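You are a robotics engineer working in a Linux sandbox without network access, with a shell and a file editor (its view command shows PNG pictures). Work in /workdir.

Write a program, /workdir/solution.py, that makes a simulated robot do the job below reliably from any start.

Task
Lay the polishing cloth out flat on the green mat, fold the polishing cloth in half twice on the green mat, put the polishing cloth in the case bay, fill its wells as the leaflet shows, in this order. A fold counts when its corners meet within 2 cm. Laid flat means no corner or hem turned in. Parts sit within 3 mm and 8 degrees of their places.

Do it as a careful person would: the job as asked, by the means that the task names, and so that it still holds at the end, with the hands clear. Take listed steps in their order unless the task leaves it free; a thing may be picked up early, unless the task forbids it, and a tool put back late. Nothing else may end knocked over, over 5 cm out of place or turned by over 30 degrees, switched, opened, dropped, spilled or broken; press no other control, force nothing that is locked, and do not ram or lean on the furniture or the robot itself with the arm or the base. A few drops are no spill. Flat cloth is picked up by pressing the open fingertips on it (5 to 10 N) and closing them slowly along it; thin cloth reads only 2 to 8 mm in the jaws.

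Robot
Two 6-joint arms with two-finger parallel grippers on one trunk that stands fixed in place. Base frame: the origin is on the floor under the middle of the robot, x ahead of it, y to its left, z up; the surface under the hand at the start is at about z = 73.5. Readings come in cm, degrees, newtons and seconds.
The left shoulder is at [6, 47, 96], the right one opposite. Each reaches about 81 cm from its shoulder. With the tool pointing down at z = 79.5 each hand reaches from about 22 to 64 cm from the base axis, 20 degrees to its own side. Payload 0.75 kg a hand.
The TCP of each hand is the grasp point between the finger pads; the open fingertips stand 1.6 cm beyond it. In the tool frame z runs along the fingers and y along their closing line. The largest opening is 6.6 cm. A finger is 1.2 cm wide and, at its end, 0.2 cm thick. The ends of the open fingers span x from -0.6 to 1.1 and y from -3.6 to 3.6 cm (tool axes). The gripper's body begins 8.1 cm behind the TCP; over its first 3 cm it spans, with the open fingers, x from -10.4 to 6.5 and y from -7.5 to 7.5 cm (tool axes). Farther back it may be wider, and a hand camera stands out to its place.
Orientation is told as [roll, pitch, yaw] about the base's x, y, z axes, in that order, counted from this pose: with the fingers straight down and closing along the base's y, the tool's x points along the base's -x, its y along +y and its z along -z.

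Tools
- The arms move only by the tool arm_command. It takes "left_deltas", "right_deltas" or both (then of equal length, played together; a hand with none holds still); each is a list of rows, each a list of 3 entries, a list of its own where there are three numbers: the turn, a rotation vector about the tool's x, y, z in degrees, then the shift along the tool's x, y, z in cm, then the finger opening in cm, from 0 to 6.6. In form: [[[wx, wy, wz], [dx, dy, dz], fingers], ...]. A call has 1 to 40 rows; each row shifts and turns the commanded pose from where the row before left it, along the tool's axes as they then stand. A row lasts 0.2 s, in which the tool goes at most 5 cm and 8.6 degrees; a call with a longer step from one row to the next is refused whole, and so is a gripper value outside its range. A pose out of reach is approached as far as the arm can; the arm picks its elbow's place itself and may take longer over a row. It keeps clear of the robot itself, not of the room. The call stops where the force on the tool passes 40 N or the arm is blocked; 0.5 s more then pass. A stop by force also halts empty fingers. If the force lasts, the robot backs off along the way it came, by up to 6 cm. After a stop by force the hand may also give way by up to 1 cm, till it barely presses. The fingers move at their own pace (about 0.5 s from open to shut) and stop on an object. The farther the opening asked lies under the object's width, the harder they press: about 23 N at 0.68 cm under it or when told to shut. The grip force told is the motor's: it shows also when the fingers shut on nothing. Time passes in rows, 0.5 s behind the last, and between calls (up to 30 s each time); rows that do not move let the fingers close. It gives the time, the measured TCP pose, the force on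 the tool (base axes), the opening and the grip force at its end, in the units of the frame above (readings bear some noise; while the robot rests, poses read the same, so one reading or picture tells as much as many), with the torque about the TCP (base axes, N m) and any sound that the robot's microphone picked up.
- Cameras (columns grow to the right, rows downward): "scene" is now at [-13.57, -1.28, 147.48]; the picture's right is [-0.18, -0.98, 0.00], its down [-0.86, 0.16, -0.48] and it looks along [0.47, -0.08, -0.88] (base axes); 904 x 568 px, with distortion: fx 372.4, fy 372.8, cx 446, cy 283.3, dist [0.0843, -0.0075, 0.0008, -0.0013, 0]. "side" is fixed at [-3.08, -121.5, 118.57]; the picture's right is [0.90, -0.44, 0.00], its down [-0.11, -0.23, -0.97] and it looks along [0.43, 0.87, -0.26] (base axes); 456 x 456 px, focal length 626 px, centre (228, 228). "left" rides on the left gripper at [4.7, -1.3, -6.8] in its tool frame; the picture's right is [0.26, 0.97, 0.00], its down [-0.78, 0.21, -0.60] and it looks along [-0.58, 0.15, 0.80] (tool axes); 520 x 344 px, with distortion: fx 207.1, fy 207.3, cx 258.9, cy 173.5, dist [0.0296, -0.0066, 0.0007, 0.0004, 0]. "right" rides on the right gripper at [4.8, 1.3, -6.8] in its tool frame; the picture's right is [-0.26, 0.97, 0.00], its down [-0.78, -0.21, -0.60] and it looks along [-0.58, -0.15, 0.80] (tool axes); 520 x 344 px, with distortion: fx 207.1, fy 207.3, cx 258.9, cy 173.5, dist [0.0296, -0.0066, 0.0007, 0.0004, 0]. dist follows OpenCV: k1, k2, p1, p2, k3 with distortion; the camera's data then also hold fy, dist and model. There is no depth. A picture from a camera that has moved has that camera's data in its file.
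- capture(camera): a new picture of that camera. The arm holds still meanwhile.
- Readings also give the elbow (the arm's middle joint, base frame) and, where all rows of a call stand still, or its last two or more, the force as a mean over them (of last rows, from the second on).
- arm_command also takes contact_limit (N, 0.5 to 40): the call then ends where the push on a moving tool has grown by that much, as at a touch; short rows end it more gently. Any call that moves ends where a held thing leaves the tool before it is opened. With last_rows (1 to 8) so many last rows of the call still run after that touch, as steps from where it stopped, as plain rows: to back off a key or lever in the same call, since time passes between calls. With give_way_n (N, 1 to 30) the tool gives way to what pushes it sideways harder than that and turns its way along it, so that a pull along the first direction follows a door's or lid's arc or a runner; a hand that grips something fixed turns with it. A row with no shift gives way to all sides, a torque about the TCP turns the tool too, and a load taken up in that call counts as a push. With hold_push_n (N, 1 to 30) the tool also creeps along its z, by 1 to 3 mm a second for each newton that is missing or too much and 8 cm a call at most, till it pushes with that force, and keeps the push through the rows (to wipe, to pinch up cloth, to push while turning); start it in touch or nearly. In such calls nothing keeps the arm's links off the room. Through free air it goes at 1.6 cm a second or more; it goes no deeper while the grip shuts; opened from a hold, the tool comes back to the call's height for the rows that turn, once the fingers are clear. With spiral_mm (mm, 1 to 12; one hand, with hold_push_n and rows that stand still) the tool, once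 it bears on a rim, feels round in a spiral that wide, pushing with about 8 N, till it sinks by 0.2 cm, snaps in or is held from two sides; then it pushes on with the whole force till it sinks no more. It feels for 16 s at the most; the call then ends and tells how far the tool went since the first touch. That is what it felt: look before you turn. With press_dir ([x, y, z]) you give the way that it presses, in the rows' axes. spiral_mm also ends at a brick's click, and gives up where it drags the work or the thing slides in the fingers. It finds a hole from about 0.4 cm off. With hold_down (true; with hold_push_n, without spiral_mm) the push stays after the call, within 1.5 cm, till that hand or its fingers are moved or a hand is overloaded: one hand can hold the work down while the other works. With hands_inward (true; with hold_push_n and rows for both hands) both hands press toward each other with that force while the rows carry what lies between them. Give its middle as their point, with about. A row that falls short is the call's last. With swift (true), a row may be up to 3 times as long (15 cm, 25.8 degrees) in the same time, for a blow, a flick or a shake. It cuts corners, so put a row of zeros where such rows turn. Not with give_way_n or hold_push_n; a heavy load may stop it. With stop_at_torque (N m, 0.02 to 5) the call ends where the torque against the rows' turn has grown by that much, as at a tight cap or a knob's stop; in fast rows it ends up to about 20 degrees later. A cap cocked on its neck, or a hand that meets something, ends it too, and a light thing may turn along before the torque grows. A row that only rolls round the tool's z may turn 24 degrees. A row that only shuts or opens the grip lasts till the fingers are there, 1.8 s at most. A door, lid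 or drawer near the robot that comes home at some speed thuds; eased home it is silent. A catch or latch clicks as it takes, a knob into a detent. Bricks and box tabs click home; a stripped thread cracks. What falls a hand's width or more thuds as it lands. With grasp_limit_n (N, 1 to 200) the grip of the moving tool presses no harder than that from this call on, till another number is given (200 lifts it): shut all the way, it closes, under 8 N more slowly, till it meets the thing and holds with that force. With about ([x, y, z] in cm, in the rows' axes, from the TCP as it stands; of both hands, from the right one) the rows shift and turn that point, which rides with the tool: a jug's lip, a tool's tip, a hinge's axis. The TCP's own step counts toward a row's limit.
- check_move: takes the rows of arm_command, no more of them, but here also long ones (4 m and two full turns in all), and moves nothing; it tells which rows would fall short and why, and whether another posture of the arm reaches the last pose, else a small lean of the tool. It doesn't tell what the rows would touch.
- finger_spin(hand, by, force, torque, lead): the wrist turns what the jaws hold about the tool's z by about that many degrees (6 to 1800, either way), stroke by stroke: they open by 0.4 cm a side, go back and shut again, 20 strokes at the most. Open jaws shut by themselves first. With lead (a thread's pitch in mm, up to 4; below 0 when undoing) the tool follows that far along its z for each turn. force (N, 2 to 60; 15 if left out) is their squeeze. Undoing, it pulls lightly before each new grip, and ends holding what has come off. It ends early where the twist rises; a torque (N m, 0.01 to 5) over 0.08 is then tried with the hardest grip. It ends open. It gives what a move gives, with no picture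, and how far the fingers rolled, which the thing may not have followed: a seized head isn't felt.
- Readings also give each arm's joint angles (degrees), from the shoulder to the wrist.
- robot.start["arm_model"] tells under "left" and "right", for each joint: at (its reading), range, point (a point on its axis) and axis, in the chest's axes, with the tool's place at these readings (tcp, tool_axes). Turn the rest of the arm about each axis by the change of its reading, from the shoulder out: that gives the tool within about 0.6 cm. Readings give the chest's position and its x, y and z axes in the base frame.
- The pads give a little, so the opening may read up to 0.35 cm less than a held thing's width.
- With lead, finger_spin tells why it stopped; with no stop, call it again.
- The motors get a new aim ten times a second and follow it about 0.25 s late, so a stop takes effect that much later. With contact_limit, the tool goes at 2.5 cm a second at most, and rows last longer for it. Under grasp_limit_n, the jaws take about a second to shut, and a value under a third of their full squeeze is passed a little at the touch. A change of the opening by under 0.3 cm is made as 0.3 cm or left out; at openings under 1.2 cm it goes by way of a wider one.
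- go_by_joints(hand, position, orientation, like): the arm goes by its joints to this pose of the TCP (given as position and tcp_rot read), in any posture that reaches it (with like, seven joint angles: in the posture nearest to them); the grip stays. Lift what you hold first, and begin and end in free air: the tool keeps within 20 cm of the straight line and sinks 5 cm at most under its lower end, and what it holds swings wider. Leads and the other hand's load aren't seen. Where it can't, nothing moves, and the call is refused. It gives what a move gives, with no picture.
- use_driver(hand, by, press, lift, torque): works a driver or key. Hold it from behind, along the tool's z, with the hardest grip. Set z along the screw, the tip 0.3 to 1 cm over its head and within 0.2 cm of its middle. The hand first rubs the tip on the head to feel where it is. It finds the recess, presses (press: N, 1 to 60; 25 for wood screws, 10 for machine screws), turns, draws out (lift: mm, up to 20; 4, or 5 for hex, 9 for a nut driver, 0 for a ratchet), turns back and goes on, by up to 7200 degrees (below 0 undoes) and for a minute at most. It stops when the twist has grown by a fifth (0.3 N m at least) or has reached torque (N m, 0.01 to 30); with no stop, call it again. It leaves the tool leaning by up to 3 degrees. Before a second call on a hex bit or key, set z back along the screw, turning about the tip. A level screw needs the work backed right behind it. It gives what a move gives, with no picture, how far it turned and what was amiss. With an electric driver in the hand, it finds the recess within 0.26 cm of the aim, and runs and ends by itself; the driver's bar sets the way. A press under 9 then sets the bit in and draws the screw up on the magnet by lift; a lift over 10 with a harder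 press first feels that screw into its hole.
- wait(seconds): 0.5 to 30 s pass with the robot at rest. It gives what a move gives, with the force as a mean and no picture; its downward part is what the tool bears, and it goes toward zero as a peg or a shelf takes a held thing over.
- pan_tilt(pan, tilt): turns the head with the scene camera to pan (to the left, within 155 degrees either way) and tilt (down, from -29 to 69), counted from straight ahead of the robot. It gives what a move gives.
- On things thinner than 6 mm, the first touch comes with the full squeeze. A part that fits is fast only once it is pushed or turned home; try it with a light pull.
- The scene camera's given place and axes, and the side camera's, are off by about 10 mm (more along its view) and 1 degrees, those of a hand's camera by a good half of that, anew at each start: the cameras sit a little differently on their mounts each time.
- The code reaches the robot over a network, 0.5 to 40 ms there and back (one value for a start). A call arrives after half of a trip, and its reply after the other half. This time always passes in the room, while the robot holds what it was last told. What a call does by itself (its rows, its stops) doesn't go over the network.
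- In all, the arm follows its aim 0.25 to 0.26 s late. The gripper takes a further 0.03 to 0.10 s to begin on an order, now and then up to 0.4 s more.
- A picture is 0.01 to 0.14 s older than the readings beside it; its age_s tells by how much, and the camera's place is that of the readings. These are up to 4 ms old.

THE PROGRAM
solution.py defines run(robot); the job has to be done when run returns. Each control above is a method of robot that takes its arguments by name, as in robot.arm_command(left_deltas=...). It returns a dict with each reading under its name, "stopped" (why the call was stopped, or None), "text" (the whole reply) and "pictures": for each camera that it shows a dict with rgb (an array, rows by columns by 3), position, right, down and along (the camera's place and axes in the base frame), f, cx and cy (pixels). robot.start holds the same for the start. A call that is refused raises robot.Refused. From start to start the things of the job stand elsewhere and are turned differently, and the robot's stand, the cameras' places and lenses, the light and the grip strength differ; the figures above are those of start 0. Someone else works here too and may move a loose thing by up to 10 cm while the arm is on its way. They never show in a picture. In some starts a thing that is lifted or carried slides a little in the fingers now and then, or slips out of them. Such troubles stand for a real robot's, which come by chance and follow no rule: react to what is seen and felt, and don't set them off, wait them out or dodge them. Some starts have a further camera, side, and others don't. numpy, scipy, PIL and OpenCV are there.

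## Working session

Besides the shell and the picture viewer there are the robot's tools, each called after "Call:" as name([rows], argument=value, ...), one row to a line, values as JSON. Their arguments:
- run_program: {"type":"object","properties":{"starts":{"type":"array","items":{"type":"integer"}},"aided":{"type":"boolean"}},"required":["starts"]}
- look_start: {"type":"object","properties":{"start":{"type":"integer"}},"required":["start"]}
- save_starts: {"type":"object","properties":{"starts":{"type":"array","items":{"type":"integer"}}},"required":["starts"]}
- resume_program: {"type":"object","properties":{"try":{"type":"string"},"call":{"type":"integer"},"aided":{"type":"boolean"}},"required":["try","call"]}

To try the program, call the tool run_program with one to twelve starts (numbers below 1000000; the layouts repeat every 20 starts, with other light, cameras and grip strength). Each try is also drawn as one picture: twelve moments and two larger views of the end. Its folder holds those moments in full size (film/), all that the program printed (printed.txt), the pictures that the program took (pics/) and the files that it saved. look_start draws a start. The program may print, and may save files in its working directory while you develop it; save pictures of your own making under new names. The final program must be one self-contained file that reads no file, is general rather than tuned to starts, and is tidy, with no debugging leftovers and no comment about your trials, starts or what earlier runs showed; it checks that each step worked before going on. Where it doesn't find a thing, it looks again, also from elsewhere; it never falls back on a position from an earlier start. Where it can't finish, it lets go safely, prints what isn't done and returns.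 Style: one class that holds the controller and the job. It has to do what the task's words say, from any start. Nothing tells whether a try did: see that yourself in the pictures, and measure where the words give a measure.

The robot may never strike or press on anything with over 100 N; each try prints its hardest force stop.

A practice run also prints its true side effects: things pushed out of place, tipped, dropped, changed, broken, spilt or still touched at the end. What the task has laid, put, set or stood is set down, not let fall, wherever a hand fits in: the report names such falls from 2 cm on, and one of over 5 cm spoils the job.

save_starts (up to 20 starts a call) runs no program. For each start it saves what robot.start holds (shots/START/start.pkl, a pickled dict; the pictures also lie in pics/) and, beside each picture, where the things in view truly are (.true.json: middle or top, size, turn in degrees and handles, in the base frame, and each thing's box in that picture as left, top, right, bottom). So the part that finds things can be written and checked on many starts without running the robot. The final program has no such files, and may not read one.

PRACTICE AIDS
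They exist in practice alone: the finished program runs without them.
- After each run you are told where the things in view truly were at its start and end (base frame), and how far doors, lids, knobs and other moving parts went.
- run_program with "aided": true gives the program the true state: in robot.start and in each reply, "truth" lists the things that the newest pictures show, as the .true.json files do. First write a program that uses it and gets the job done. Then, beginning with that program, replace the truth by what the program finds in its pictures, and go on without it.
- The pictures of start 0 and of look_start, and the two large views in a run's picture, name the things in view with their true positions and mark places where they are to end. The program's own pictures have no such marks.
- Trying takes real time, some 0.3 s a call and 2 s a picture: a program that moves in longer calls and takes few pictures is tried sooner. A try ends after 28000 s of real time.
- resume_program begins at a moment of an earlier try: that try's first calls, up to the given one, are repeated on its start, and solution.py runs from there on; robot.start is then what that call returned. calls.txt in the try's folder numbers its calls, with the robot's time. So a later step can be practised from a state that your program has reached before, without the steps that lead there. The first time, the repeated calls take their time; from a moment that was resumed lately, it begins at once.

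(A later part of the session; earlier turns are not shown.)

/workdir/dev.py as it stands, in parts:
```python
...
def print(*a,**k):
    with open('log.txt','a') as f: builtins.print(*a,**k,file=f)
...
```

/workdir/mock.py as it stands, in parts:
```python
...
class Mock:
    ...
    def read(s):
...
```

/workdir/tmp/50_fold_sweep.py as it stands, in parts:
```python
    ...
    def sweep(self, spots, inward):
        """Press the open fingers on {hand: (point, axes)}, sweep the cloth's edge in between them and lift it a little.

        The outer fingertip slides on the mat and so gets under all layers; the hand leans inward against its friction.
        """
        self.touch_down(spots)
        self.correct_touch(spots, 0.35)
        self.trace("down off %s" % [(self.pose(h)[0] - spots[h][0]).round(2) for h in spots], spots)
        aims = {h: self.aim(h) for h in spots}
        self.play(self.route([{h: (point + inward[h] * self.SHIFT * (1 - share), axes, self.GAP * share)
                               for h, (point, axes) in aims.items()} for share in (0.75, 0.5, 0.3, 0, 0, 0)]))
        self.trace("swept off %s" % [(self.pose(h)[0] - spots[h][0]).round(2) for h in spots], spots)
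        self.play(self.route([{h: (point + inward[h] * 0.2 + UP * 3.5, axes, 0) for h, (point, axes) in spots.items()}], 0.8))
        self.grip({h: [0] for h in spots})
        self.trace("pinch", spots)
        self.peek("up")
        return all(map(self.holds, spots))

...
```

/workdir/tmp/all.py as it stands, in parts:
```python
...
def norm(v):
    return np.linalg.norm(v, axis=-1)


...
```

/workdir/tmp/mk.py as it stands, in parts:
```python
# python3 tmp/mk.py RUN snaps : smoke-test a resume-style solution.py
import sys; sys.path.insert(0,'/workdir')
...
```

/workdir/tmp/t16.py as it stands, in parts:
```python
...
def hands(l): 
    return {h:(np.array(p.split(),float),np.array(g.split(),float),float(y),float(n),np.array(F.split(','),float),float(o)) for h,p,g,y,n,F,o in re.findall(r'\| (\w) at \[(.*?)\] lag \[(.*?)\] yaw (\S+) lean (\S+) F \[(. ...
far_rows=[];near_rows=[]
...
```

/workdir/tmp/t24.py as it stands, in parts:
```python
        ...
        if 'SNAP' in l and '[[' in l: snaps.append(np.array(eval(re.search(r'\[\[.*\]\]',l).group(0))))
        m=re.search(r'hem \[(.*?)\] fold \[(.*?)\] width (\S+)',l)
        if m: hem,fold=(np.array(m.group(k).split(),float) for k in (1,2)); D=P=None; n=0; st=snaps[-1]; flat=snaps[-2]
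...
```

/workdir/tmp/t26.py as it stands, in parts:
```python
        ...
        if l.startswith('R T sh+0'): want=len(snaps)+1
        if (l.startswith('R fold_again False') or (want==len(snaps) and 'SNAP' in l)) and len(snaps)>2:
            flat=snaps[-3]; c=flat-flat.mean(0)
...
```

```bash
cd /workdir && cat > tmp/mine.py <<'E'
import glob,re,numpy as np
rows=[]
for f in sorted(glob.glob('runs/1[0-2]*_start*/log.txt')):
    b=int(f[5:8])
    if b<103: continue
    L=open(f,errors='ignore').read().split('\n')
    for i,l in enumerate(L):
        m=re.search(r'hem \[(.*?)\] fold \[(.*?)\] width',l)
        if not m: continue
        hem,fold=(np.array(x.split(),float) for x in m.groups()); ac=(hem-fold)[:2]; ac/=np.linalg.norm(ac); head=np.degrees(np.arctan2(ac[1],ac[0]))
        down=pin=sp=None
        for l2 in L[i+1:i+40]:
            if 'down off' in l2 and down is None: down=l2
            if re.search(r'\] pinch t=',l2) and pin is None: pin=l2
            if 'R fold_again' in l2: sp=l2; break
        if not(down and pin): continue
        offs=[np.array(x.split(','),float) for x in re.findall(r'array\(\[(.*?)\]\)',down)]
        hs=re.findall(r'\| (\w) at \[(.*?)\] lag \[(.*?)\] yaw (\S+) lean (\S+) F \[(.*?)\]',down); ops=re.findall(r' op (\S+)',pin)
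        if len(hs)!=2 or len(offs)!=2: continue
        src=open(f.replace('log.txt','solution.py')).read()
        P=[np.array(h[1].split(),float) for h in hs]; n=int(np.argmin([p[:2]@ac for p in P])); 
        s=re.search(r'SP (\S+)',sp or '')
        rows.append((b,f[14:17],hs[n][0],(float(hs[n][3])-head),float(hs[n][4]),(P[n]-fold)[:2]@ac,P[n][2],float(hs[n][5].split(',')[2]),float(ops[n]),(P[1-n]-hem)[:2]@ac,float(hs[1-n][4]),float(ops[1-n]),s and s.group(1)))
rows.sort(key=lambda r:(round(abs(r[3])/10),r[5]))
for r in rows: print('%d %s %s skew %3.0f lean %2.0f in %.2f z %.1f F %2.0f op %.2f | far %.2f lean %2.0f op %.2f SP %s'%r)
E
python3 tmp/mine.py; sed -n 100,158p tmp/50_fold_sweep.py
```

```text
105 573 r skew   0 lean 27 in 0.14 z 0.5 F 14 op 0.00 | far -0.05 lean  1 op 0.18 SP None
105 578 r skew   0 lean 26 in 0.22 z 0.3 F 14 op 0.00 | far -0.05 lean  4 op 0.20 SP None
111 718 r skew   0 lean 26 in 0.24 z 0.3 F 20 op 0.00 | far -0.11 lean  2 op 0.26 SP 5.98
105 571 r skew   1 lean 24 in 0.24 z 0.3 F 15 op 0.36 | far -0.21 lean  0 op 0.17 SP None
105 564 r skew   0 lean 30 in 0.26 z 0.3 F 15 op 0.00 | far -0.13 lean  8 op 0.22 SP None
105 576 r skew   1 lean 26 in 0.26 z 0.2 F 16 op 0.00 | far -0.17 lean  1 op 0.17 SP None
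105 568 r skew  -1 lean 26 in 0.26 z 0.1 F 17 op 0.00 | far -0.14 lean  3 op 0.20 SP None
105 572 r skew   0 lean 27 in 0.30 z 0.3 F 19 op 0.00 | far -0.19 lean  0 op 0.19 SP None
109 667 l skew  -0 lean 26 in 0.30 z 0.3 F 17 op 0.30 | far -0.31 lean  5 op 0.23 SP 1.42
121 812 r skew  -0 lean 27 in 0.31 z 0.2 F 13 op 0.00 | far 0.05 lean  0 op 0.15 SP None
107 611 r skew   1 lean 26 in 0.32 z 0.5 F 17 op 0.24 | far 0.12 lean  0 op 0.18 SP 2.16
120 811 r skew   1 lean 27 in 0.34 z 0.4 F 15 op 0.24 | far -0.22 lean  1 op 0.00 SP None
106 580 r skew   1 lean 26 in 0.34 z 0.4 F 16 op 0.35 | far -0.32 lean  1 op 0.24 SP None
109 670 r skew   0 lean 30 in 0.36 z 3.8 F  3 op 0.00 | far -0.18 lean  0 op 0.35 SP None
105 562 r skew   0 lean 27 in 0.36 z 0.3 F 17 op 0.25 | far -0.11 lean  1 op 0.16 SP None
107 609 r skew   0 lean 26 in 0.38 z 0.5 F 18 op 0.18 | far -0.37 lean  0 op 0.28 SP None
105 570 r skew   0 lean 25 in 0.39 z 0.5 F 16 op 0.27 | far -0.05 lean  1 op 0.19 SP None
121 820 r skew  -0 lean 26 in 0.43 z 0.3 F 15 op 0.00 | far 0.05 lean  0 op 0.17 SP None
106 591 r skew   1 lean 26 in 0.44 z 0.4 F 15 op 0.37 | far -0.14 lean  1 op 0.16 SP None
106 582 r skew   0 lean 27 in 0.46 z 0.2 F 17 op 0.00 | far -0.12 lean  0 op 0.20 SP None
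105 560 r skew  -1 lean 27 in 0.46 z 0.4 F 12 op 0.23 | far -0.11 lean  2 op 0.23 SP None
106 584 r skew   0 lean 35 in 0.47 z 0.6 F 15 op 0.18 | far -0.14 lean  8 op 0.00 SP None
120 808 r skew  -1 lean 30 in 0.47 z 0.6 F 12 op 0.00 | far 0.03 lean  7 op 0.17 SP None
106 599 r skew  -0 lean 27 in 0.48 z 0.4 F 13 op 0.29 | far -0.21 lean  4 op 0.17 SP None
106 588 r skew  -0 lean 26 in 0.49 z 0.3 F 15 op 0.38 | far 0.06 lean  1 op 0.23 SP None
121 816 r skew   0 lean 27 in 0.49 z 0.3 F 18 op 0.25 | far -0.22 lean  1 op 0.25 SP None
109 660 r skew   0 lean 26 in 0.49 z 0.4 F 13 op 0.26 | far -0.04 lean  0 op 0.15 SP None
120 804 r skew  -0 lean 30 in 0.50 z 0.5 F 12 op 0.25 | far 0.05 lean  7 op 0.16 SP 1.14
111 700 r skew   0 lean 26 in 0.53 z 0.3 F 15 op 0.00 | far -0.26 lean  1 op 0.18 SP 3.72
107 618 r skew   1 lean 30 in 0.53 z 0.4 F 15 op 0.26 | far -0.27 lean  6 op 0.16 SP 2.14
109 662 r skew   0 lean 26 in 0.54 z 0.3 F 15 op 0.23 | far -0.19 lean  1 op 0.23 SP 2.24
120 800 r skew  -0 lean 26 in 0.56 z 0.5 F 14 op 0.23 | far -0.10 lean  1 op 0.16 SP 2.15
107 613 r skew  -0 lean 27 in 0.56 z 0.4 F 13 op 0.20 | far -0.18 lean  1 op 0.00 SP None
111 719 r skew  -0 lean 31 in 0.57 z 0.5 F 18 op 0.27 | far -0.14 lean  4 op 0.15 SP 6.19
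121 818 r skew   0 lean 27 in 0.57 z 0.5 F 19 op 0.00 | far -0.15 lean  4 op 0.18 SP None
121 819 r skew   0 lean 35 in 0.57 z 0.6 F 13 op 0.24 | far -0.08 lean  8 op 0.18 SP None
120 803 r skew   0 lean 27 in 0.58 z 0.3 F 17 op 0.24 | far -0.11 lean  1 op 0.26 SP 1.39
107 618 r skew   1 lean 31 in 0.59 z 0.4 F 17 op 0.22 | far 0.02 lean  8 op 0.70 SP 2.06
109 671 r skew   1 lean 26 in 0.60 z 0.3 F 13 op 0.25 | far -0.32 lean  0 op 0.25 SP 1.40
111 716 r skew   0 lean 27 in 0.60 z 0.2 F 16 op 0.33 | far -0.18 lean  0 op 0.13 SP 12.71
120 800 r skew   0 lean 27 in 0.61 z 0.4 F 14 op 0.23 | far -0.17 lean  3 op 0.20 SP 4.67
109 664 r skew  -0 lean 26 in 0.62 z 0.3 F 16 op 0.29 | far -0.12 lean  4 op 0.18 SP None
111 704 r skew   0 lean 31 in 0.62 z 0.5 F 17 op 0.28 | far -0.13 lean  6 op 0.17 SP 2.44
120 810 r skew   1 lean 26 in 0.64 z 0.6 F 14 op 0.27 | far -0.11 lean  1 op 0.27 SP 1.51
109 664 r skew   1 lean 34 in 0.66 z 0.5 F 17 op 0.29 | far -0.11 lean  8 op 0.29 SP 2.37
120 809 r skew  -0 lean 26 in 0.67 z 0.5 F 16 op 0.19 | far -0.11 lean  0 op 0.16 SP None
107 617 r skew   0 lean 27 in 0.68 z 0.5 F 14 op 0.19 | far -0.01 lean  2 op 0.15 SP None
111 707 l skew   0 lean 31 in 0.68 z 0.5 F 18 op 0.35 | far -0.05 lean  7 op 0.17 SP 3.79
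107 600 r skew  -0 lean 26 in 0.68 z 0.4 F 13 op 0.26 | far -0.04 lean  0 op 0.26 SP 1.44
111 710 r skew  -0 lean 24 in 0.68 z 0.6 F 15 op 0.30 | far -0.11 lean  0 op 0.16 SP 7.15
107 603 r skew   0 lean 27 in 0.69 z 0.3 F 14 op 0.29 | far -0.07 lean  2 op 0.00 SP None
107 606 r skew   0 lean 26 in 0.69 z 0.4 F 14 op 0.25 | far -0.01 lean  0 op 0.27 SP 1.36
109 663 r skew   0 lean 26 in 0.70 z 0.3 F 15 op 0.19 | far -0.16 lean  0 op 0.19 SP None
111 702 r skew   0 lean 27 in 0.70 z 0.4 F 15 op 0.39 | far -0.21 lean  0 op 0.26 SP 2.88
103 528 r skew   1 lean 27 in 0.70 z 0.5 F 14 op 0.17 | far -0.37 lean  1 op 0.82 SP None
109 666 r skew   0 lean 27 in 0.71 z 0.4 F 15 op 0.22 | far -0.11 lean  0 op 0.26 SP 1.92
104 546 r skew   0 lean 27 in 0.71 z 0.4 F 16 op 0.21 | far -0.16 lean  0 op 0.23 SP None
109 664 r skew   0 lean 35 in 0.72 z 0.5 F 19 op 0.29 | far -0.23 lean  8 op 0.18 SP None
121 827 l skew   1 lean 31 in 0.72 z 0.6 F 13 op 0.25 | far -0.16 lean  8 op 0.06 SP None
111 706 r skew   0 lean 27 in 0.72 z 0.4 F 14 op 0.24 | far -0.12 lean  0 op 0.15 SP 3.02
103 533 r skew   0 lean 26 in 0.74 z 0.6 F 14 op 0.22 | far -0.00 lean  2 op 0.01 SP None
109 666 r skew   0 lean 27 in 0.74 z 0.4 F 16 op 0.26 | far -0.02 lean  2 op 0.19 SP None
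120 807 l skew  -0 lean 35 in 0.75 z 0.6 F 14 op 0.19 | far -0.09 lean  7 op 0.14 SP None
107 609 r skew   0 lean 26 in 0.76 z 0.5 F 15 op 0.00 | far -0.04 lean  1 op 0.24 SP None
103 522 r skew   1 lean 26 in 0.77 z 0.4 F 13 op 0.23 | far -0.03 lean  1 op 0.17 SP None
109 663 r skew  -0 lean 26 in 0.78 z 0.3 F 15 op 0.23 | far -0.15 lean  1 op 0.19 SP None
109 670 r skew   1 lean 27 in 0.79 z 0.7 F 14 op 0.20 | far -0.30 lean  0 op 0.00 SP None
109 662 r skew  -0 lean 27 in 0.81 z 0.5 F 12 op 0.22 | far -0.28 lean  1 op 0.05 SP None
104 553 r skew   0 lean 26 in 0.82 z 0.5 F 14 op 0.18 | far -0.02 lean  0 op 0.18 SP None
120 806 r skew  -0 lean 26 in 0.82 z 0.4 F 15 op 0.25 | far -0.17 lean  0 op 0.19 SP 1.32
104 540 r skew   0 lean 27 in 0.82 z 0.5 F 15 op 0.29 | far -0.02 lean  1 op 0.21 SP None
103 520 r skew   0 lean 27 in 0.82 z 0.4 F 16 op 0.26 | far -0.28 lean  1 op 0.16 SP None
107 609 r skew  -0 lean 27 in 0.83 z 0.5 F 16 op 0.26 | far -0.00 lean  1 op 0.22 SP 1.48
104 552 r skew   0 lean 26 in 0.84 z 0.4 F 14 op 0.30 | far -0.08 lean  1 op 0.20 SP None
104 548 r skew  -0 lean 26 in 0.85 z 0.5 F 14 op 0.31 | far -0.22 lean  1 op 0.20 SP None
120 802 r skew  -0 lean 26 in 0.86 z 0.5 F 14 op 0.33 | far -0.18 lean  0 op 0.23 SP 1.58
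104 550 r skew   0 lean 27 in 0.87 z 0.6 F 16 op 0.18 | far -0.11 lean  0 op 0.00 SP None
104 547 l skew  -0 lean 30 in 0.89 z 0.5 F 14 op 0.21 | far -0.08 lean  4 op 0.00 SP None
104 544 r skew   0 lean 31 in 0.90 z 0.4 F 16 op 0.21 | far -0.17 lean  7 op 0.24 SP None
104 542 r skew   0 lean 27 in 0.90 z 0.5 F 16 op 0.25 | far -0.22 lean  0 op 0.15 SP None
103 524 r skew  -0 lean 30 in 0.91 z 0.5 F 16 op 0.24 | far 0.08 lean  6 op 0.16 SP None
106 592 r skew  -0 lean 29 in 0.95 z 0.3 F 18 op 0.30 | far -0.29 lean  1 op 0.00 SP None
103 537 r skew  -0 lean 27 in 0.98 z 0.4 F 18 op 0.18 | far -0.15 lean  1 op 0.26 SP None
103 526 r skew  -1 lean 27 in 1.00 z 0.5 F 15 op 0.19 | far 0.02 lean  1 op 0.22 SP None
111 711 r skew  11 lean 29 in 0.67 z 0.4 F 17 op 0.32 | far -0.33 lean  1 op 0.15 SP 6.44
103 530 r skew  10 lean 28 in 0.80 z 0.6 F 16 op 0.23 | far -0.07 lean  0 op 0.20 SP None
105 575 r skew  21 lean 35 in 0.19 z 0.6 F 18 op 0.18 | far 0.01 lean  0 op 0.16 SP None
121 821 r skew  20 lean 42 in 0.53 z 0.6 F 15 op 0.27 | far 0.01 lean  0 op 0.27 SP None
121 814 r skew  20 lean 35 in 0.53 z 0.8 F 14 op 0.00 | far -0.20 lean  0 op 0.19 SP None
107 605 r skew  20 lean 39 in 0.56 z 0.5 F 14 op 0.23 | far 0.01 lean  0 op 0.26 SP 4.59
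120 801 r skew  20 lean 42 in 0.63 z 0.5 F 15 op 0.20 | far -0.04 lean  0 op 0.20 SP None
109 661 r skew  20 lean 41 in 0.68 z 0.7 F 15 op 0.22 | far -0.20 lean  0 op 0.11 SP None
121 815 r skew  20 lean 33 in 0.71 z 0.5 F 14 op 0.18 | far -0.21 lean  1 op 0.24 SP None
120 805 r skew  20 lean 41 in 0.74 z 0.6 F 13 op 0.23 | far -0.01 lean  2 op 0.00 SP None
106 590 r skew  20 lean 43 in 0.75 z 0.7 F 14 op 0.00 | far -0.11 lean  0 op 0.17 SP None
107 614 r skew  20 lean 33 in 0.79 z 0.6 F 13 op 0.21 | far -0.04 lean  0 op 0.22 SP None
            self.approach({h: (p + UP * 14, self.leaning(h, p + UP * 14, heading(inward[h]))) for h, p in middles.items()}, OPEN)
            spots = {}
            for h in middles:
                middle = self.edge_middle(self.look_placed(h), middles[h], inward[h])
                middle = middles[h] if middle is None else middle
                spots[h] = self.level_spot(h, middle + inward[h] * 1.2, heading(inward[h]) - 13, 0, 30)
                self.grip_turn[h] = 0
            if None in spots.values():
                return False
            self.approach({h: (point + UP * 4, axes) for h, (point, axes) in spots.items()}, 4.8)
            if self.pinch(spots, force):
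                return True
            middles = {h: middles[h] for h in HANDS if not self.holds(h)}
        return False

    def fold_once(self, sight):
        """Lift the flat cloth by the middles of its side hems and lay it down doubled; True if it was laid."""
        if not self.take_sides(sight):
            return False
        left, right = (self.pose(h)[0] for h in HANDS)
        span, centre, across = self.hand_gap(), (left + right) / 2, left - right

        def path(end, span):
            stations = self.ridge_path(end, 90, span, 180, 20)
            return stations[:-1] + [self.ridge_stations(end, 90, span, 1.0)]

        def cost(end):
            effort = self.strip_spots(self.strip_edges(end + vec(13.8, 0, 0), end - vec(1.4, 0, 0)))[0]
            off = abs(end[1] - self.mat[1])
            return min(effort, 200) + off + max(0, off - 3) * 8 + 40 * max(0, 1 - self.room_along(path(end, span + 0.5)))

        end = min((vec(max(self.mat[0] - 15.2, 32), self.mat[1] + y, MAT_Z) for y in (-3.6, -3, -2, -1, 0, 1, 2, 3, 3.6)), key=cost)
        self.trace("strip at %s cost %.0f" % (end - self.mat, cost(end)), [])
        if not self.carry([self.ridge_stations(centre, heading(across), span, z) for z in (8, 17)] + path(end, span)[:1], 1.7):
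            return False
        span = self.draw_taut(lambda span: path(end, span)[0], span, span + 6, 1.9)
        if not (self.holds_all() and self.carry(path(end, span)[1:], 3.5)):
            return False
        self.trace("laid", HANDS)
        self.let_go(*HANDS)
        return True

    def sweep(self, spots, inward):
        """Press the open fingers on {hand: (point, axes)}, sweep the cloth's edge in between them and lift it a little.

        The outer fingertip slides on the mat and so gets under all layers; the hand leans inward against its friction.
        """
        self.touch_down(spots)
        self.correct_touch(spots, 0.35)
        self.trace("down off %s" % [(self.pose(h)[0] - spots[h][0]).round(2) for h in spots], spots)
        aims = {h: self.aim(h) for h in spots}
        self.play(self.route([{h: (point + inward[h] * self.SHIFT * (1 - share), axes, self.GAP * share)
                               for h, (point, axes) in aims.items()} for share in (0.75, 0.5, 0.3, 0, 0, 0)]))
        self.trace("swept off %s" % [(self.pose(h)[0] - spots[h][0]).round(2) for h in spots], spots)
        self.play(self.route([{h: (point + inward[h] * 0.2 + UP * 3.5, axes, 0) for h, (point, axes) in spots.items()}], 0.8))
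        self.grip({h: [0] for h in spots})
        self.trace("pinch", spots)
        self.peek("up")
        return all(map(self.holds, spots))
```

```bash
cd /workdir && sed -n 228,238p runs/120_start801/calls.txt | cut -c1-300; sed -n 95,279p src/10_arms.py
```

```text
228 278.9 s arm_command
229 279.6 s arm_command
230 282.2 s arm_command
231 284.5 s arm_command
232 286.0 s arm_command
233 287.7 s arm_command
234 288.4 s arm_command
235 289.5 s arm_command
236 291.0 s arm_command
237 292.5 s arm_command
238 297.4 s arm_command
    def hands_apart(self, left, right):
        """How far the two grippers stay from each other in these poses."""
        shares = np.stack(np.meshgrid(*[np.linspace(0, 1, 5)] * 3), -1).reshape(-1, 1, 3)
        points = (BODY[:, 0] + shares * (BODY[:, 1] - BODY[:, 0])).reshape(-1, 3)
        return min(self.off_gripper(a[0] + points @ a[1].T, b, 4).min() for a, b in ((left, right), (right, left)))

    def bearing(self, hand, point):
        return heading(point - self.shoulder[hand])

    def leaning(self, hand, point, yaw=None, wish=0):
        """Tool axes with this yaw that lean away from the shoulder as near to the wish as the reach allows; or None.

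        High over the table they lean a little more, since a stretched arm reads its friction as a great force.
        """
        out = self.bearing(hand, point)

        def axes(lean):
            return turn(toward(out - 90) * lean) @ tool_axes(out if yaw is None else yaw)

        for lean in np.r_[np.arange(wish, 85, 2), np.arange(wish - 2, -1, -2)]:
            if self.reaches(hand, point, axes(lean)):
                for _ in range(int(np.clip(point[2] - MAT_Z - 4, 0, 5))):
                    lean += 2 * (not self.reaches(hand, point, axes(lean), 5) and self.reaches(hand, point, axes(lean + 2)))
                return axes(lean)
        return None

    @staticmethod
    def rows_between(start, end, step):
        """Rows that lead the hands together from start to end; each is {hand: (TCP point, axes, opening)}."""
        turns = {h: rotvec(start[h][1].T @ end[h][1]) for h in end}
        count = max(max(norm(end[h][0] - start[h][0]) / step, norm(turns[h]) / 8.3) for h in end)
        count = max(1, int(np.ceil(count)))
        return [{h: (start[h][0] + (end[h][0] - start[h][0]) * f, start[h][1] @ turn(turns[h] * f), end[h][2]) for h in end}
                for f in np.arange(1, count + 1) / count]

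    def present_row(self, hands):
        return {h: self.command[h] + (self.opening[h],) for h in hands}

    def route(self, ways, step=4.0):
        """Rows through the waypoints; each is {hand: (point, axes, opening)}, with None for no change."""
        rows = [self.present_row([h for way in ways for h in way])]
        for way in ways:
            goal = dict(rows[-1])
            for h, (point, axes, opening) in way.items():
                pose = goal[h][:2] if point is None else self.tcp_for(h, point, axes)
                goal[h] = pose + (goal[h][2] if opening is None else opening,)
            rows += self.rows_between(rows[-1], goal, step)
        return rows[1:]

    def holds(self, hand):
        return self.opening[hand] == 0 and self.reading[hand + "_opening"] > 0.015

    def play(self, rows, **options):
        """Send the rows; False if the robot stopped on the way.

        It also stops for its own friction, and where fingertips leave cloth that they only pressed on;
        then the rows are taken up again.
        """
        holding, false_stops = list(filter(self.holds, HANDS)), 0
        while rows:
            passed = [self.present_row(rows[0])] + rows[:40]
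            deltas = {h + "_deltas": [[rotvec(a[h][1].T @ b[h][1]).tolist(), (a[h][1].T @ (b[h][0] - a[h][0])).tolist(),
                                       float(b[h][2])] for a, b in zip(passed, passed[1:])] for h in rows[0]}
            lags = {h: self.command[h][0] - self.read_tcp(h)[0] for h in rows[0]}
            self.reading = self.robot.arm_command(**deltas, **options)
            stop = self.reading["stopped"] or "".join(line for line in self.reading["text"].splitlines() if "short by" in line)
            found = re.search(r"row (\d+)", stop)
            last = min(int(found.group(1)) if found else 40, len(passed) - 1)
            for h, (point, axes, self.opening[h]) in passed[last].items():
                self.command[h] = (point, axes)
            if "now the measured one" in stop:
                self.command = {h: self.read_tcp(h) for h in HANDS}
            elif stop:
                for h in lags:
                    self.place_command(h, [row[h] for row in passed[:last + 1]], h + " hand out of reach" in stop, lags[h])
            rows = rows[last:]
            if stop:
                false_stops += 1
                harmless = "left the tool" in stop or ("passed its limit" in stop and self.way_is_free(passed[last]))
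                if not harmless or false_stops > 6 or not all(map(self.holds, holding)):
                    return False
                rows = self.rows_between(self.present_row(lags), passed[last], 1.2) + rows
        return True

    def way_is_free(self, row):
        """Whether the hands touch nothing, with this row leading through the air or up from the table."""
        poses = {h: self.pose(h) for h in HANDS}
        rises = {h: row[h][0][2] - self.read_tcp(h)[0][2] for h in row}
        return (not self.held and self.hands_apart(*poses.values()) > 1
                and all((rise > 0.5 or poses[h][0][2] + min(rise, 0) > MAT_Z + 4)
                        and self.clearance(*poses[h], self.opening[h]) > 0.5 for h, rise in rises.items()))

    def place_command(self, hand, passed, short, lag):
        """After a stop the command lies on the rows' line, as far as the tool got, unless the arm fell short."""
        point, axes = self.read_tcp(hand)
        best = np.inf
        for a, b in zip(passed, passed[1:]):
            for f in np.linspace(0, 1, 11):
                pose = (a[0] + (b[0] - a[0]) * f, a[1] @ turn(rotvec(a[1].T @ b[1]) * f))
                miss = norm(pose[0] - point) + 0.05 * norm(rotvec(pose[1].T @ axes))
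                if miss < best:
                    best, self.command[hand] = miss, pose
        if best > 2.5 or short:
            self.command[hand] = (point + lag, axes)

    def move(self, hand, point, axes=None, opening=None, step=4.0, rest=0, **options):
        axes = self.aim(hand)[1] if axes is None else axes
        ways = [{hand: (point, axes, opening)}] + [{hand: (None, None, None)}] * rest
        return self.play(self.route(ways, step), **options)

    def steer(self, goals, **options):
        """One step to {hand: (point, axes)} that also makes up for how far the hand trails."""
        way = {}
        for h, (point, axes) in goals.items():
            (at, turned), (aim, aimed) = self.pose(h), self.aim(h)
            lag, twist = aim - at, rotvec(aimed @ turned.T)
            way[h] = (point + lag / max(1, norm(lag) / 2.5), turn(twist / max(1, norm(twist) / 7)) @ axes, None)
        return self.play(self.route([way], 1.5), **options)

    def station(self, hand, point=None, axes=None):
        """A pose, by default the present aim, as (point, yaw, least lean) with the yaw as the wrist counts it."""
        if point is None:
            point, axes = self.aim(hand)
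        out = self.bearing(hand, point)
        return point, out + wrap(yaw_of(axes) - out), lean_of(axes)

    def ways_along(self, stations, step=4.6):
        """Waypoints through a list of {hand: station} that lean as the reach needs; None if out of reach."""
        ways = []
        for start, end in zip(stations, stations[1:]):
            count = int(max(max(norm(end[h][0] - start[h][0]) / step, abs(end[h][1] - start[h][1]) / 24) for h in end)) + 1
            for f in np.arange(1, count + 1) / count:
                ways.append({})
                for h in end:
                    point, yaw, least = (u + (v - u) * f for u, v in zip(start[h], end[h]))
                    ways[-1][h] = (point, self.leaning(h, point, yaw, least), None)
                    if ways[-1][h][1] is None:
                        return None
        return ways

    def room_along(self, stations):
        """The least clearance on the way through these stations; far below zero if they are out of reach."""
        ways = self.ways_along(stations[:1] + stations)
        return -99 if ways is None else min(self.clearance(*way[h][:2], 3) for way in ways for h in way)

    def carry(self, stations, step=2.5, **options):
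        """Take the hands together from where they are through a list of {hand: station}."""
        ways = self.ways_along([{h: self.station(h) for h in stations[0]}] + stations, step)
        return ways is not None and self.play(self.route(ways, 4.95), **options)

    def approach(self, poses, opening):
        """Go over everything on the table to {hand: (point, axes)}."""
        start = {h: self.station(h) for h in poses}
        end = {h: self.station(h, *poses[h]) for h in poses}
        stations = [start]
        if any(norm((end[h][0] - start[h][0])[:2]) > 6 or abs(end[h][1] - start[h][1]) > 30 for h in poses):
            stations += [{h: (at_height(p, max(p[2], TRAVEL_Z)), yaw, lean) for h, (p, yaw, lean) in place.items()}
                         for place in (start, end)]
        ways = (self.ways_along(stations) or []) + [{h: poses[h] + (None,) for h in poses}]
        ways = [{h: way[h][:2] + (opening,) for h in way} for way in ways]
        return self.play(self.route(ways + [{h: (None, None, None) for h in poses}], 4.8))

    def grip(self, openings, **options):
        """Work the fingers through {hand: openings} with the arms still."""
        count = max(len(o) for o in openings.values())
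        return self.play([{h: self.command[h] + (o[min(i, len(o) - 1)],) for h, o in openings.items()}
                          for i in range(count)], **options)

    def parking(self, hand):
        return self.shoulder[hand] + vec(18, 0, 8), tool_axes(-10 * SIDE[hand])

    def park(self, *hands):
        """Raise the hands, then draw them back beside the shoulders."""
        hands, opening = hands or HANDS, None if self.held else OPEN
        if "left" in hands and self.hands_apart(*map(self.pose, HANDS)) < 5:
            self.move("left", self.aim("left")[0] + vec(0, 12, 3))
        if not self.approach({h: self.parking(h) for h in hands}, opening):
            for h in 2 * hands:
                point = self.pose(h)[0]
                self.move(h, point + UP * 2 - toward(self.bearing(h, point)) * 6 * (point[2] > TABLE_Z + 1.5))
                self.approach({h: self.parking(h)}, opening)
        for h in hands:
            if norm(self.pose(h)[0] - self.aim(h)[0]) > 2:
                self.command[h] = self.read_tcp(h)
                self.approach({h: self.parking(h)}, opening)
```

```bash
cd /workdir && grep -a -h -A1 -E "R fold_again True" runs/1{07,08,09,19,20}_start*/log.txt | grep -a -v '^--' | paste - - | sed 's/R fold_again True//' | cut -c1-200; cat sq.py | head -30
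```

```text
 0.26/0.26 a221 [15.1 15.8] SP 1.44 @224 #5	square along [ 0.6 -0.1 -0.6  0. ] out [ 0.5 -0.4 -0.3  0.3]
 0.26/0.23 a214 [15.5 15.9] SP 4.59 @395 #8	square along [ 0.  -2.1  1.8  0.2] out [ 0.5  1.2 -1.2 -0.4]
 0.27/0.25 a233 [15.3 16.1] SP 1.36 @213 #5	square along [ 0.5 -0.5 -0.6  0.6] out [ 0.6 -0.1 -0.1 -0.4]
 0.22/0.26 a226 [15.4 15.9] SP 1.48 @606 #14	square along [ 0.6 -0.4 -0.7  0.3] out [ 0.  -0.1  0.1  0. ]
 0.18/0.24 a231 [15.2 15.9] SP 2.16 @285 #7	square along [ 1.  -0.2 -1.1  0.5] out [ 0.2 -0.6 -0.1  0.5]
 0.70/0.22 a234 [15.3 16. ] SP 2.06 @211 #5	square along [-0.  -0.1  0.7 -0.5] out [ 0.5 -0.4 -0.9  0.7]
 0.16/0.26 a234 [15.5 16.2] SP 2.14 @597 #16	square along [ 0.   0.1  0.5 -0.7] out [ 0.4  0.1 -1.1  0.6]
 0.23/0.23 a228 [15.2 15.6] SP 2.24 @223 #5	square along [ 0.   0.   0.6 -0.8] out [ 0.4 -0.1 -0.9  0.6]
 0.29/0.29 a230 [16.1 16.2] SP 2.37 @565 #13	square along [ 0.8 -0.4 -1.4  0.9] out [ 0.2 -0.2 -0.2  0.1]
 0.26/0.22 a220 [15.1 16.3] SP 1.92 @232 #6	square along [ 0.6 -0.3 -0.4  0.1] out [ 0.9 -0.8 -0.3  0.3]
 0.23/0.30 a230 [15.4 16. ] SP 1.42 @214 #5	square along [ 0.8 -0.2 -0.1 -0.5] out [-0.1 -0.1 -0.3  0.5]
 0.25/0.25 a231 [15.6 15.9] SP 1.40 @280 #7	square along [ 0.6 -0.3 -0.4  0. ] out [ 0.4 -0.4 -0.6  0.6]
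 0.19 a313 [20.  21.6] SP 18.48 @227 #5	square along [ -4.8 -10.3   7.8   7.3] out [ 4.8 -0.9 -4.2  0.3]
 0.35/0.27 a231 [16.5 17. ] SP 11.55 @198 #5	square along [-2.5 -5.7  3.3  4.8] out [ 0.9 -2.5 -0.8  2.3]
 0.15/0.18 a277 [17.8 21.7] SP 16.18 @205 #5	square along [-5.  -7.9  8.2  4.6] out [ 4.  -1.9 -3.5  1.4]
 0.18/0.18 a251 [17.3 18.1] SP 8.97 @194 #5	square along [-0.6 -4.3  1.   4. ] out [ 3.  -1.4 -3.5  2. ]
 0.20/0.23 a297 [16.8 23.8] SP 22.63 @200 #5	square along [-10.9  -8.6  11.1   8.4] out [ 2.5 -1.3 -2.8  1.6]
 0.19/0.19 a278 [16.5 21.7] SP 19.18 @250 #7	square along [-8.4 -9.3  9.8  8. ] out [ 2.9 -3.4 -1.7  2.1]
 0.17/0.17 a247 [17.  18.1] SP 14.47 @227 #6	square along [-2.7 -7.8  6.4  4.1] out [-0.4  0.2 -2.6  2.7]
 0.19/0.19 a236 [15.9 16.9] SP 2.50 @250 #6	square along [ 0.9 -1.6  0.   0.6] out [ 0.5  0.4 -1.2  0.3]
 0.18/0.18 a261 [16.9 18.8] SP 13.17 @198 #5	square along [-3.6 -6.5  6.5  3.7] out [-2.8  0.6 -1.5  3.6]
 0.20/0.23 a233 [15.5 16.2] SP 4.67 @237 #5	square along [ 2.2 -0.1  0.5 -2.5] out [ 0.6 -0.2 -1.3  1. ]
 0.16/0.23 a233 [15.5 16. ] SP 2.15 @477 #11	square along [ 0.3 -0.1  0.1 -0.4] out [ 0.2 -0.9  0.1  0.7]
 0.23/0.33 a230 [15.4 15.6] SP 1.58 @276 #7	square along [ 0.  -0.4  0.4  0. ] out [ 0.6  0.  -0.9  0.2]
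 0.26/0.24 a230 [15.3 15.6] SP 1.39 @382 #9	square along [-0.1 -0.1  0.1 -0.1] out [-0.8  0.1  0.4  0.4]
 0.16/0.25 a229 [15.3 16. ] SP 1.14 @234 #5	square along [ 0.2 -0.5  0.   0.1] out [ 0.4 -0.2 -0.5  0.2]
 0.19/0.25 a229 [15.2 15.8] SP 1.32 @239 #6	square along [ 0.1 -0.5 -0.1  0.3] out [ 0.7 -0.2 -0.5  0. ]
 0.27/0.27 a228 [15.3 15.6] SP 1.51 @239 #5	square along [ 0.1 -0.2  0.3 -0.3] out [ 0.5 -0.2 -0.8  0.4]
# python3 sq.py cols half RUN:snap ... : enlarged top views round the cloth
import sys,glob,pickle
from dev import *
cols,half=int(sys.argv[1]),float(sys.argv[2]); ims=[]; N=1560//cols//2*2
for a in sys.argv[3:]:
    r,ks=a.split(':'); d=glob.glob(f'runs/{r}*')[0]
    for k in ks.split(','):
        tag,cam,mat,ax,c,t=pickle.load(open(f'{d}/snap_{int(k):02d}.pkl','rb')); cam['rgb']=cam['rgb'].astype(np.float32)
        j=Job.__new__(Job); j.mat,j.mat_axes=mat,ax; o=j.cloth_outline(cam); o=o[0] if o and np.ptp(o[0],axis=0)[:2].min()>12 and c[0,1]>mat[1]-21 else (mat+vec(5,-32.5,0))[None]; m=(o.max(0)+o.min(0))/2
        res=2*half/N; X=np.stack(np.meshgrid(m[0]+half-np.arange(N)*res,m[1]+half-np.arange(N)*res,[73.9],indexing='ij'),-1)[:,:,0]
        px=j.project(cam,X).astype(np.float32); im=cv2.remap(cam['rgb'],px[...,0],px[...,1],cv2.INTER_CUBIC)
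        im=np.clip(im*1.25,0,255).astype(np.uint8)[...,::-1].copy()
        for i,p in enumerate(c):
            q=j.on_plane(cam,j.project(cam,p[None]),73.9)[0]; q=(int((m[1]+half-q[1])/res),int((m[0]+half-q[0])/res)); cv2.circle(im,q,2,(255,0,0),-1); cv2.putText(im,str(i),q,0,.5,(255,255,255))
        cv2.putText(im,'%s #%s %.1f'%(d.split('start')[1],k,norm(c[:,None]-c[None]).max()),(3,14),0,.5,(0,255,255)); ims.append(im)
ims+=[ims[0]*0]*(-len(ims)%cols); cv2.imwrite('tmp/m.png',np.vstack([np.hstack(ims[i:i+cols]) for i in range(0,len(ims),cols)]))
```

```bash
cd /workdir && for f in runs/1{07,09,20}_start*/log.txt; do grep -a -B4 -E "R fold_again True" $f | grep -a -E "SNAP|fold_again" | sed 's/.*see t=[0-9.]* //; s/open.*//; s/R fold_again True//' | paste - - | sed "s|^|${f:5:12} |"; done | cut -c1-200; python3 sq.py 4 12 120_start800:11 107_start618:5,16 109_start662:5 120_start802:7 120_start810:5 120_start804:5 107_start611:7
```

```text
107_start600 [[-2.0, 9.2, 0.1], [-2.8, 8.3, 0.1], [-3.2, 8.4, 0.1], [-2.6, 9.0, 0.4]] top 75.7 	 0.26/0.26 a221 [15.1 15.8] SP 1.44 @224 #5
107_start605 [[-4.0, 4.4, 0.1], [-6.2, 4.5, 0.1], [-1.8, 3.2, 0.3], [-3.6, 3.6, 0.8]] top 76.6 	 0.26/0.23 a214 [15.5 15.9] SP 4.59 @395 #8
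107_start606 [[0.1, 11.3, 0.5], [-0.9, 10.6, 0.3], [-1.0, 10.6, 0.1], [0.2, 10.3, 0.5]] top 75.5 	 0.27/0.25 a233 [15.3 16.1] SP 1.36 @213 #5
107_start609 [[0.6, 11.2, 0.8], [-0.4, 11.1, 0.3], [-0.7, 11.3, 0.1], [0.3, 11.2, 0.9]] top 76.0 	 0.22/0.26 a226 [15.4 15.9] SP 1.48 @606 #14
107_start611 [[0.5, 4.8, 0.5], [-0.7, 4.0, 0.2], [-1.6, 4.5, 0.1], [0.0, 5.1, 0.7]] top 75.7 	 0.18/0.24 a231 [15.2 15.9] SP 2.16 @285 #7
107_start618 [[-2.7, 17.1, 0.4], [-2.8, 16.2, 0.2], [-2.0, 15.7, 0.1], [-3.2, 17.3, 0.6]] top 75.6 	 0.70/0.22 a234 [15.3 16. ] SP 2.06 @211 #5
107_start618 [[-0.3, 15.0, 0.3], [-0.2, 14.7, 0.1], [0.2, 13.5, 0.1], [-1.0, 15.2, 0.6]] top 75.8 	 0.16/0.26 a234 [15.5 16.2] SP 2.14 @597 #16
109_start662 [[1.0, 5.2, 0.5], [1.0, 4.6, 0.3], [1.6, 3.8, 0.1], [0.2, 5.4, 0.8]] top 75.9 	 0.23/0.23 a228 [15.2 15.6] SP 2.24 @223 #5
109_start664 [[-0.6, 15.1, 0.4], [-1.8, 14.7, 0.1], [-2.8, 14.7, 0.1], [-0.5, 15.0, 0.6]] top 76.3 	 0.29/0.29 a230 [16.1 16.2] SP 2.37 @565 #13
109_start666 [[3.0, 11.1, 0.2], [2.1, 9.4, 0.2], [2.0, 9.9, 0.1], [2.5, 10.5, 0.5]] top 76.4 	 0.26/0.22 a220 [15.1 16.3] SP 1.92 @232 #6
109_start667 [[2.2, 6.2, 0.5], [1.2, 6.4, 0.3], [1.2, 6.2, 0.1], [1.1, 7.1, 0.5]] top 75.8 	 0.23/0.30 a230 [15.4 16. ] SP 1.42 @214 #5
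109_start671 [[-0.6, 4.6, 0.6], [-1.5, 3.8, 0.3], [-1.6, 3.7, 0.2], [-1.2, 4.9, 0.7]] top 75.7 	 0.25/0.25 a231 [15.6 15.9] SP 1.40 @280 #7
120_start800 [[-1.2, 14.5, 0.1], [-3.2, 13.1, 0.1], [-2.3, 12.2, 0.1], [-5.8, 13.7, 0.1]] top 76.5 	 0.20/0.23 a233 [15.5 16.2] SP 4.67 @237 #5
120_start800 [[-1.7, 8.5, 0.4], [-2.1, 7.3, 0.1], [-1.9, 8.3, 1.5], [-2.4, 8.9, 1.5]] top 75.3 	 0.16/0.23 a233 [15.5 16. ] SP 2.15 @477 #11
120_start802 [[-0.7, 6.9, 0.4], [-1.1, 6.3, 0.2], [-0.3, 5.4, 0.1], [-0.7, 6.5, 0.7]] top 75.4 	 0.23/0.33 a230 [15.4 15.6] SP 1.58 @276 #7
120_start803 [[-2.1, 10.0, 0.1], [-2.1, 10.9, 0.2], [-1.9, 11.2, 0.7], [-2.1, 11.2, 0.8]] top 75.6 	 0.26/0.24 a230 [15.3 15.6] SP 1.39 @382 #9
120_start804 [[-3.1, 15.4, 0.4], [-3.8, 14.8, 0.3], [-3.3, 14.5, 0.1], [-3.2, 15.2, 1.0]] top 76.0 	 0.16/0.25 a229 [15.3 16. ] SP 1.14 @234 #5
120_start806 [[-1.8, 11.5, 0.6], [-2.4, 10.6, 0.3], [-2.0, 10.3, 0.1], [-1.6, 10.8, 0.7]] top 76.2 	 0.19/0.25 a229 [15.2 15.8] SP 1.32 @239 #6
120_start810 [[-0.6, 5.3, 0.5], [-0.9, 4.6, 0.3], [-0.4, 4.0, 0.1], [-1.0, 5.2, 0.8]] top 75.5 	 0.27/0.27 a228 [15.3 15.6] SP 1.51 @239 #5
```

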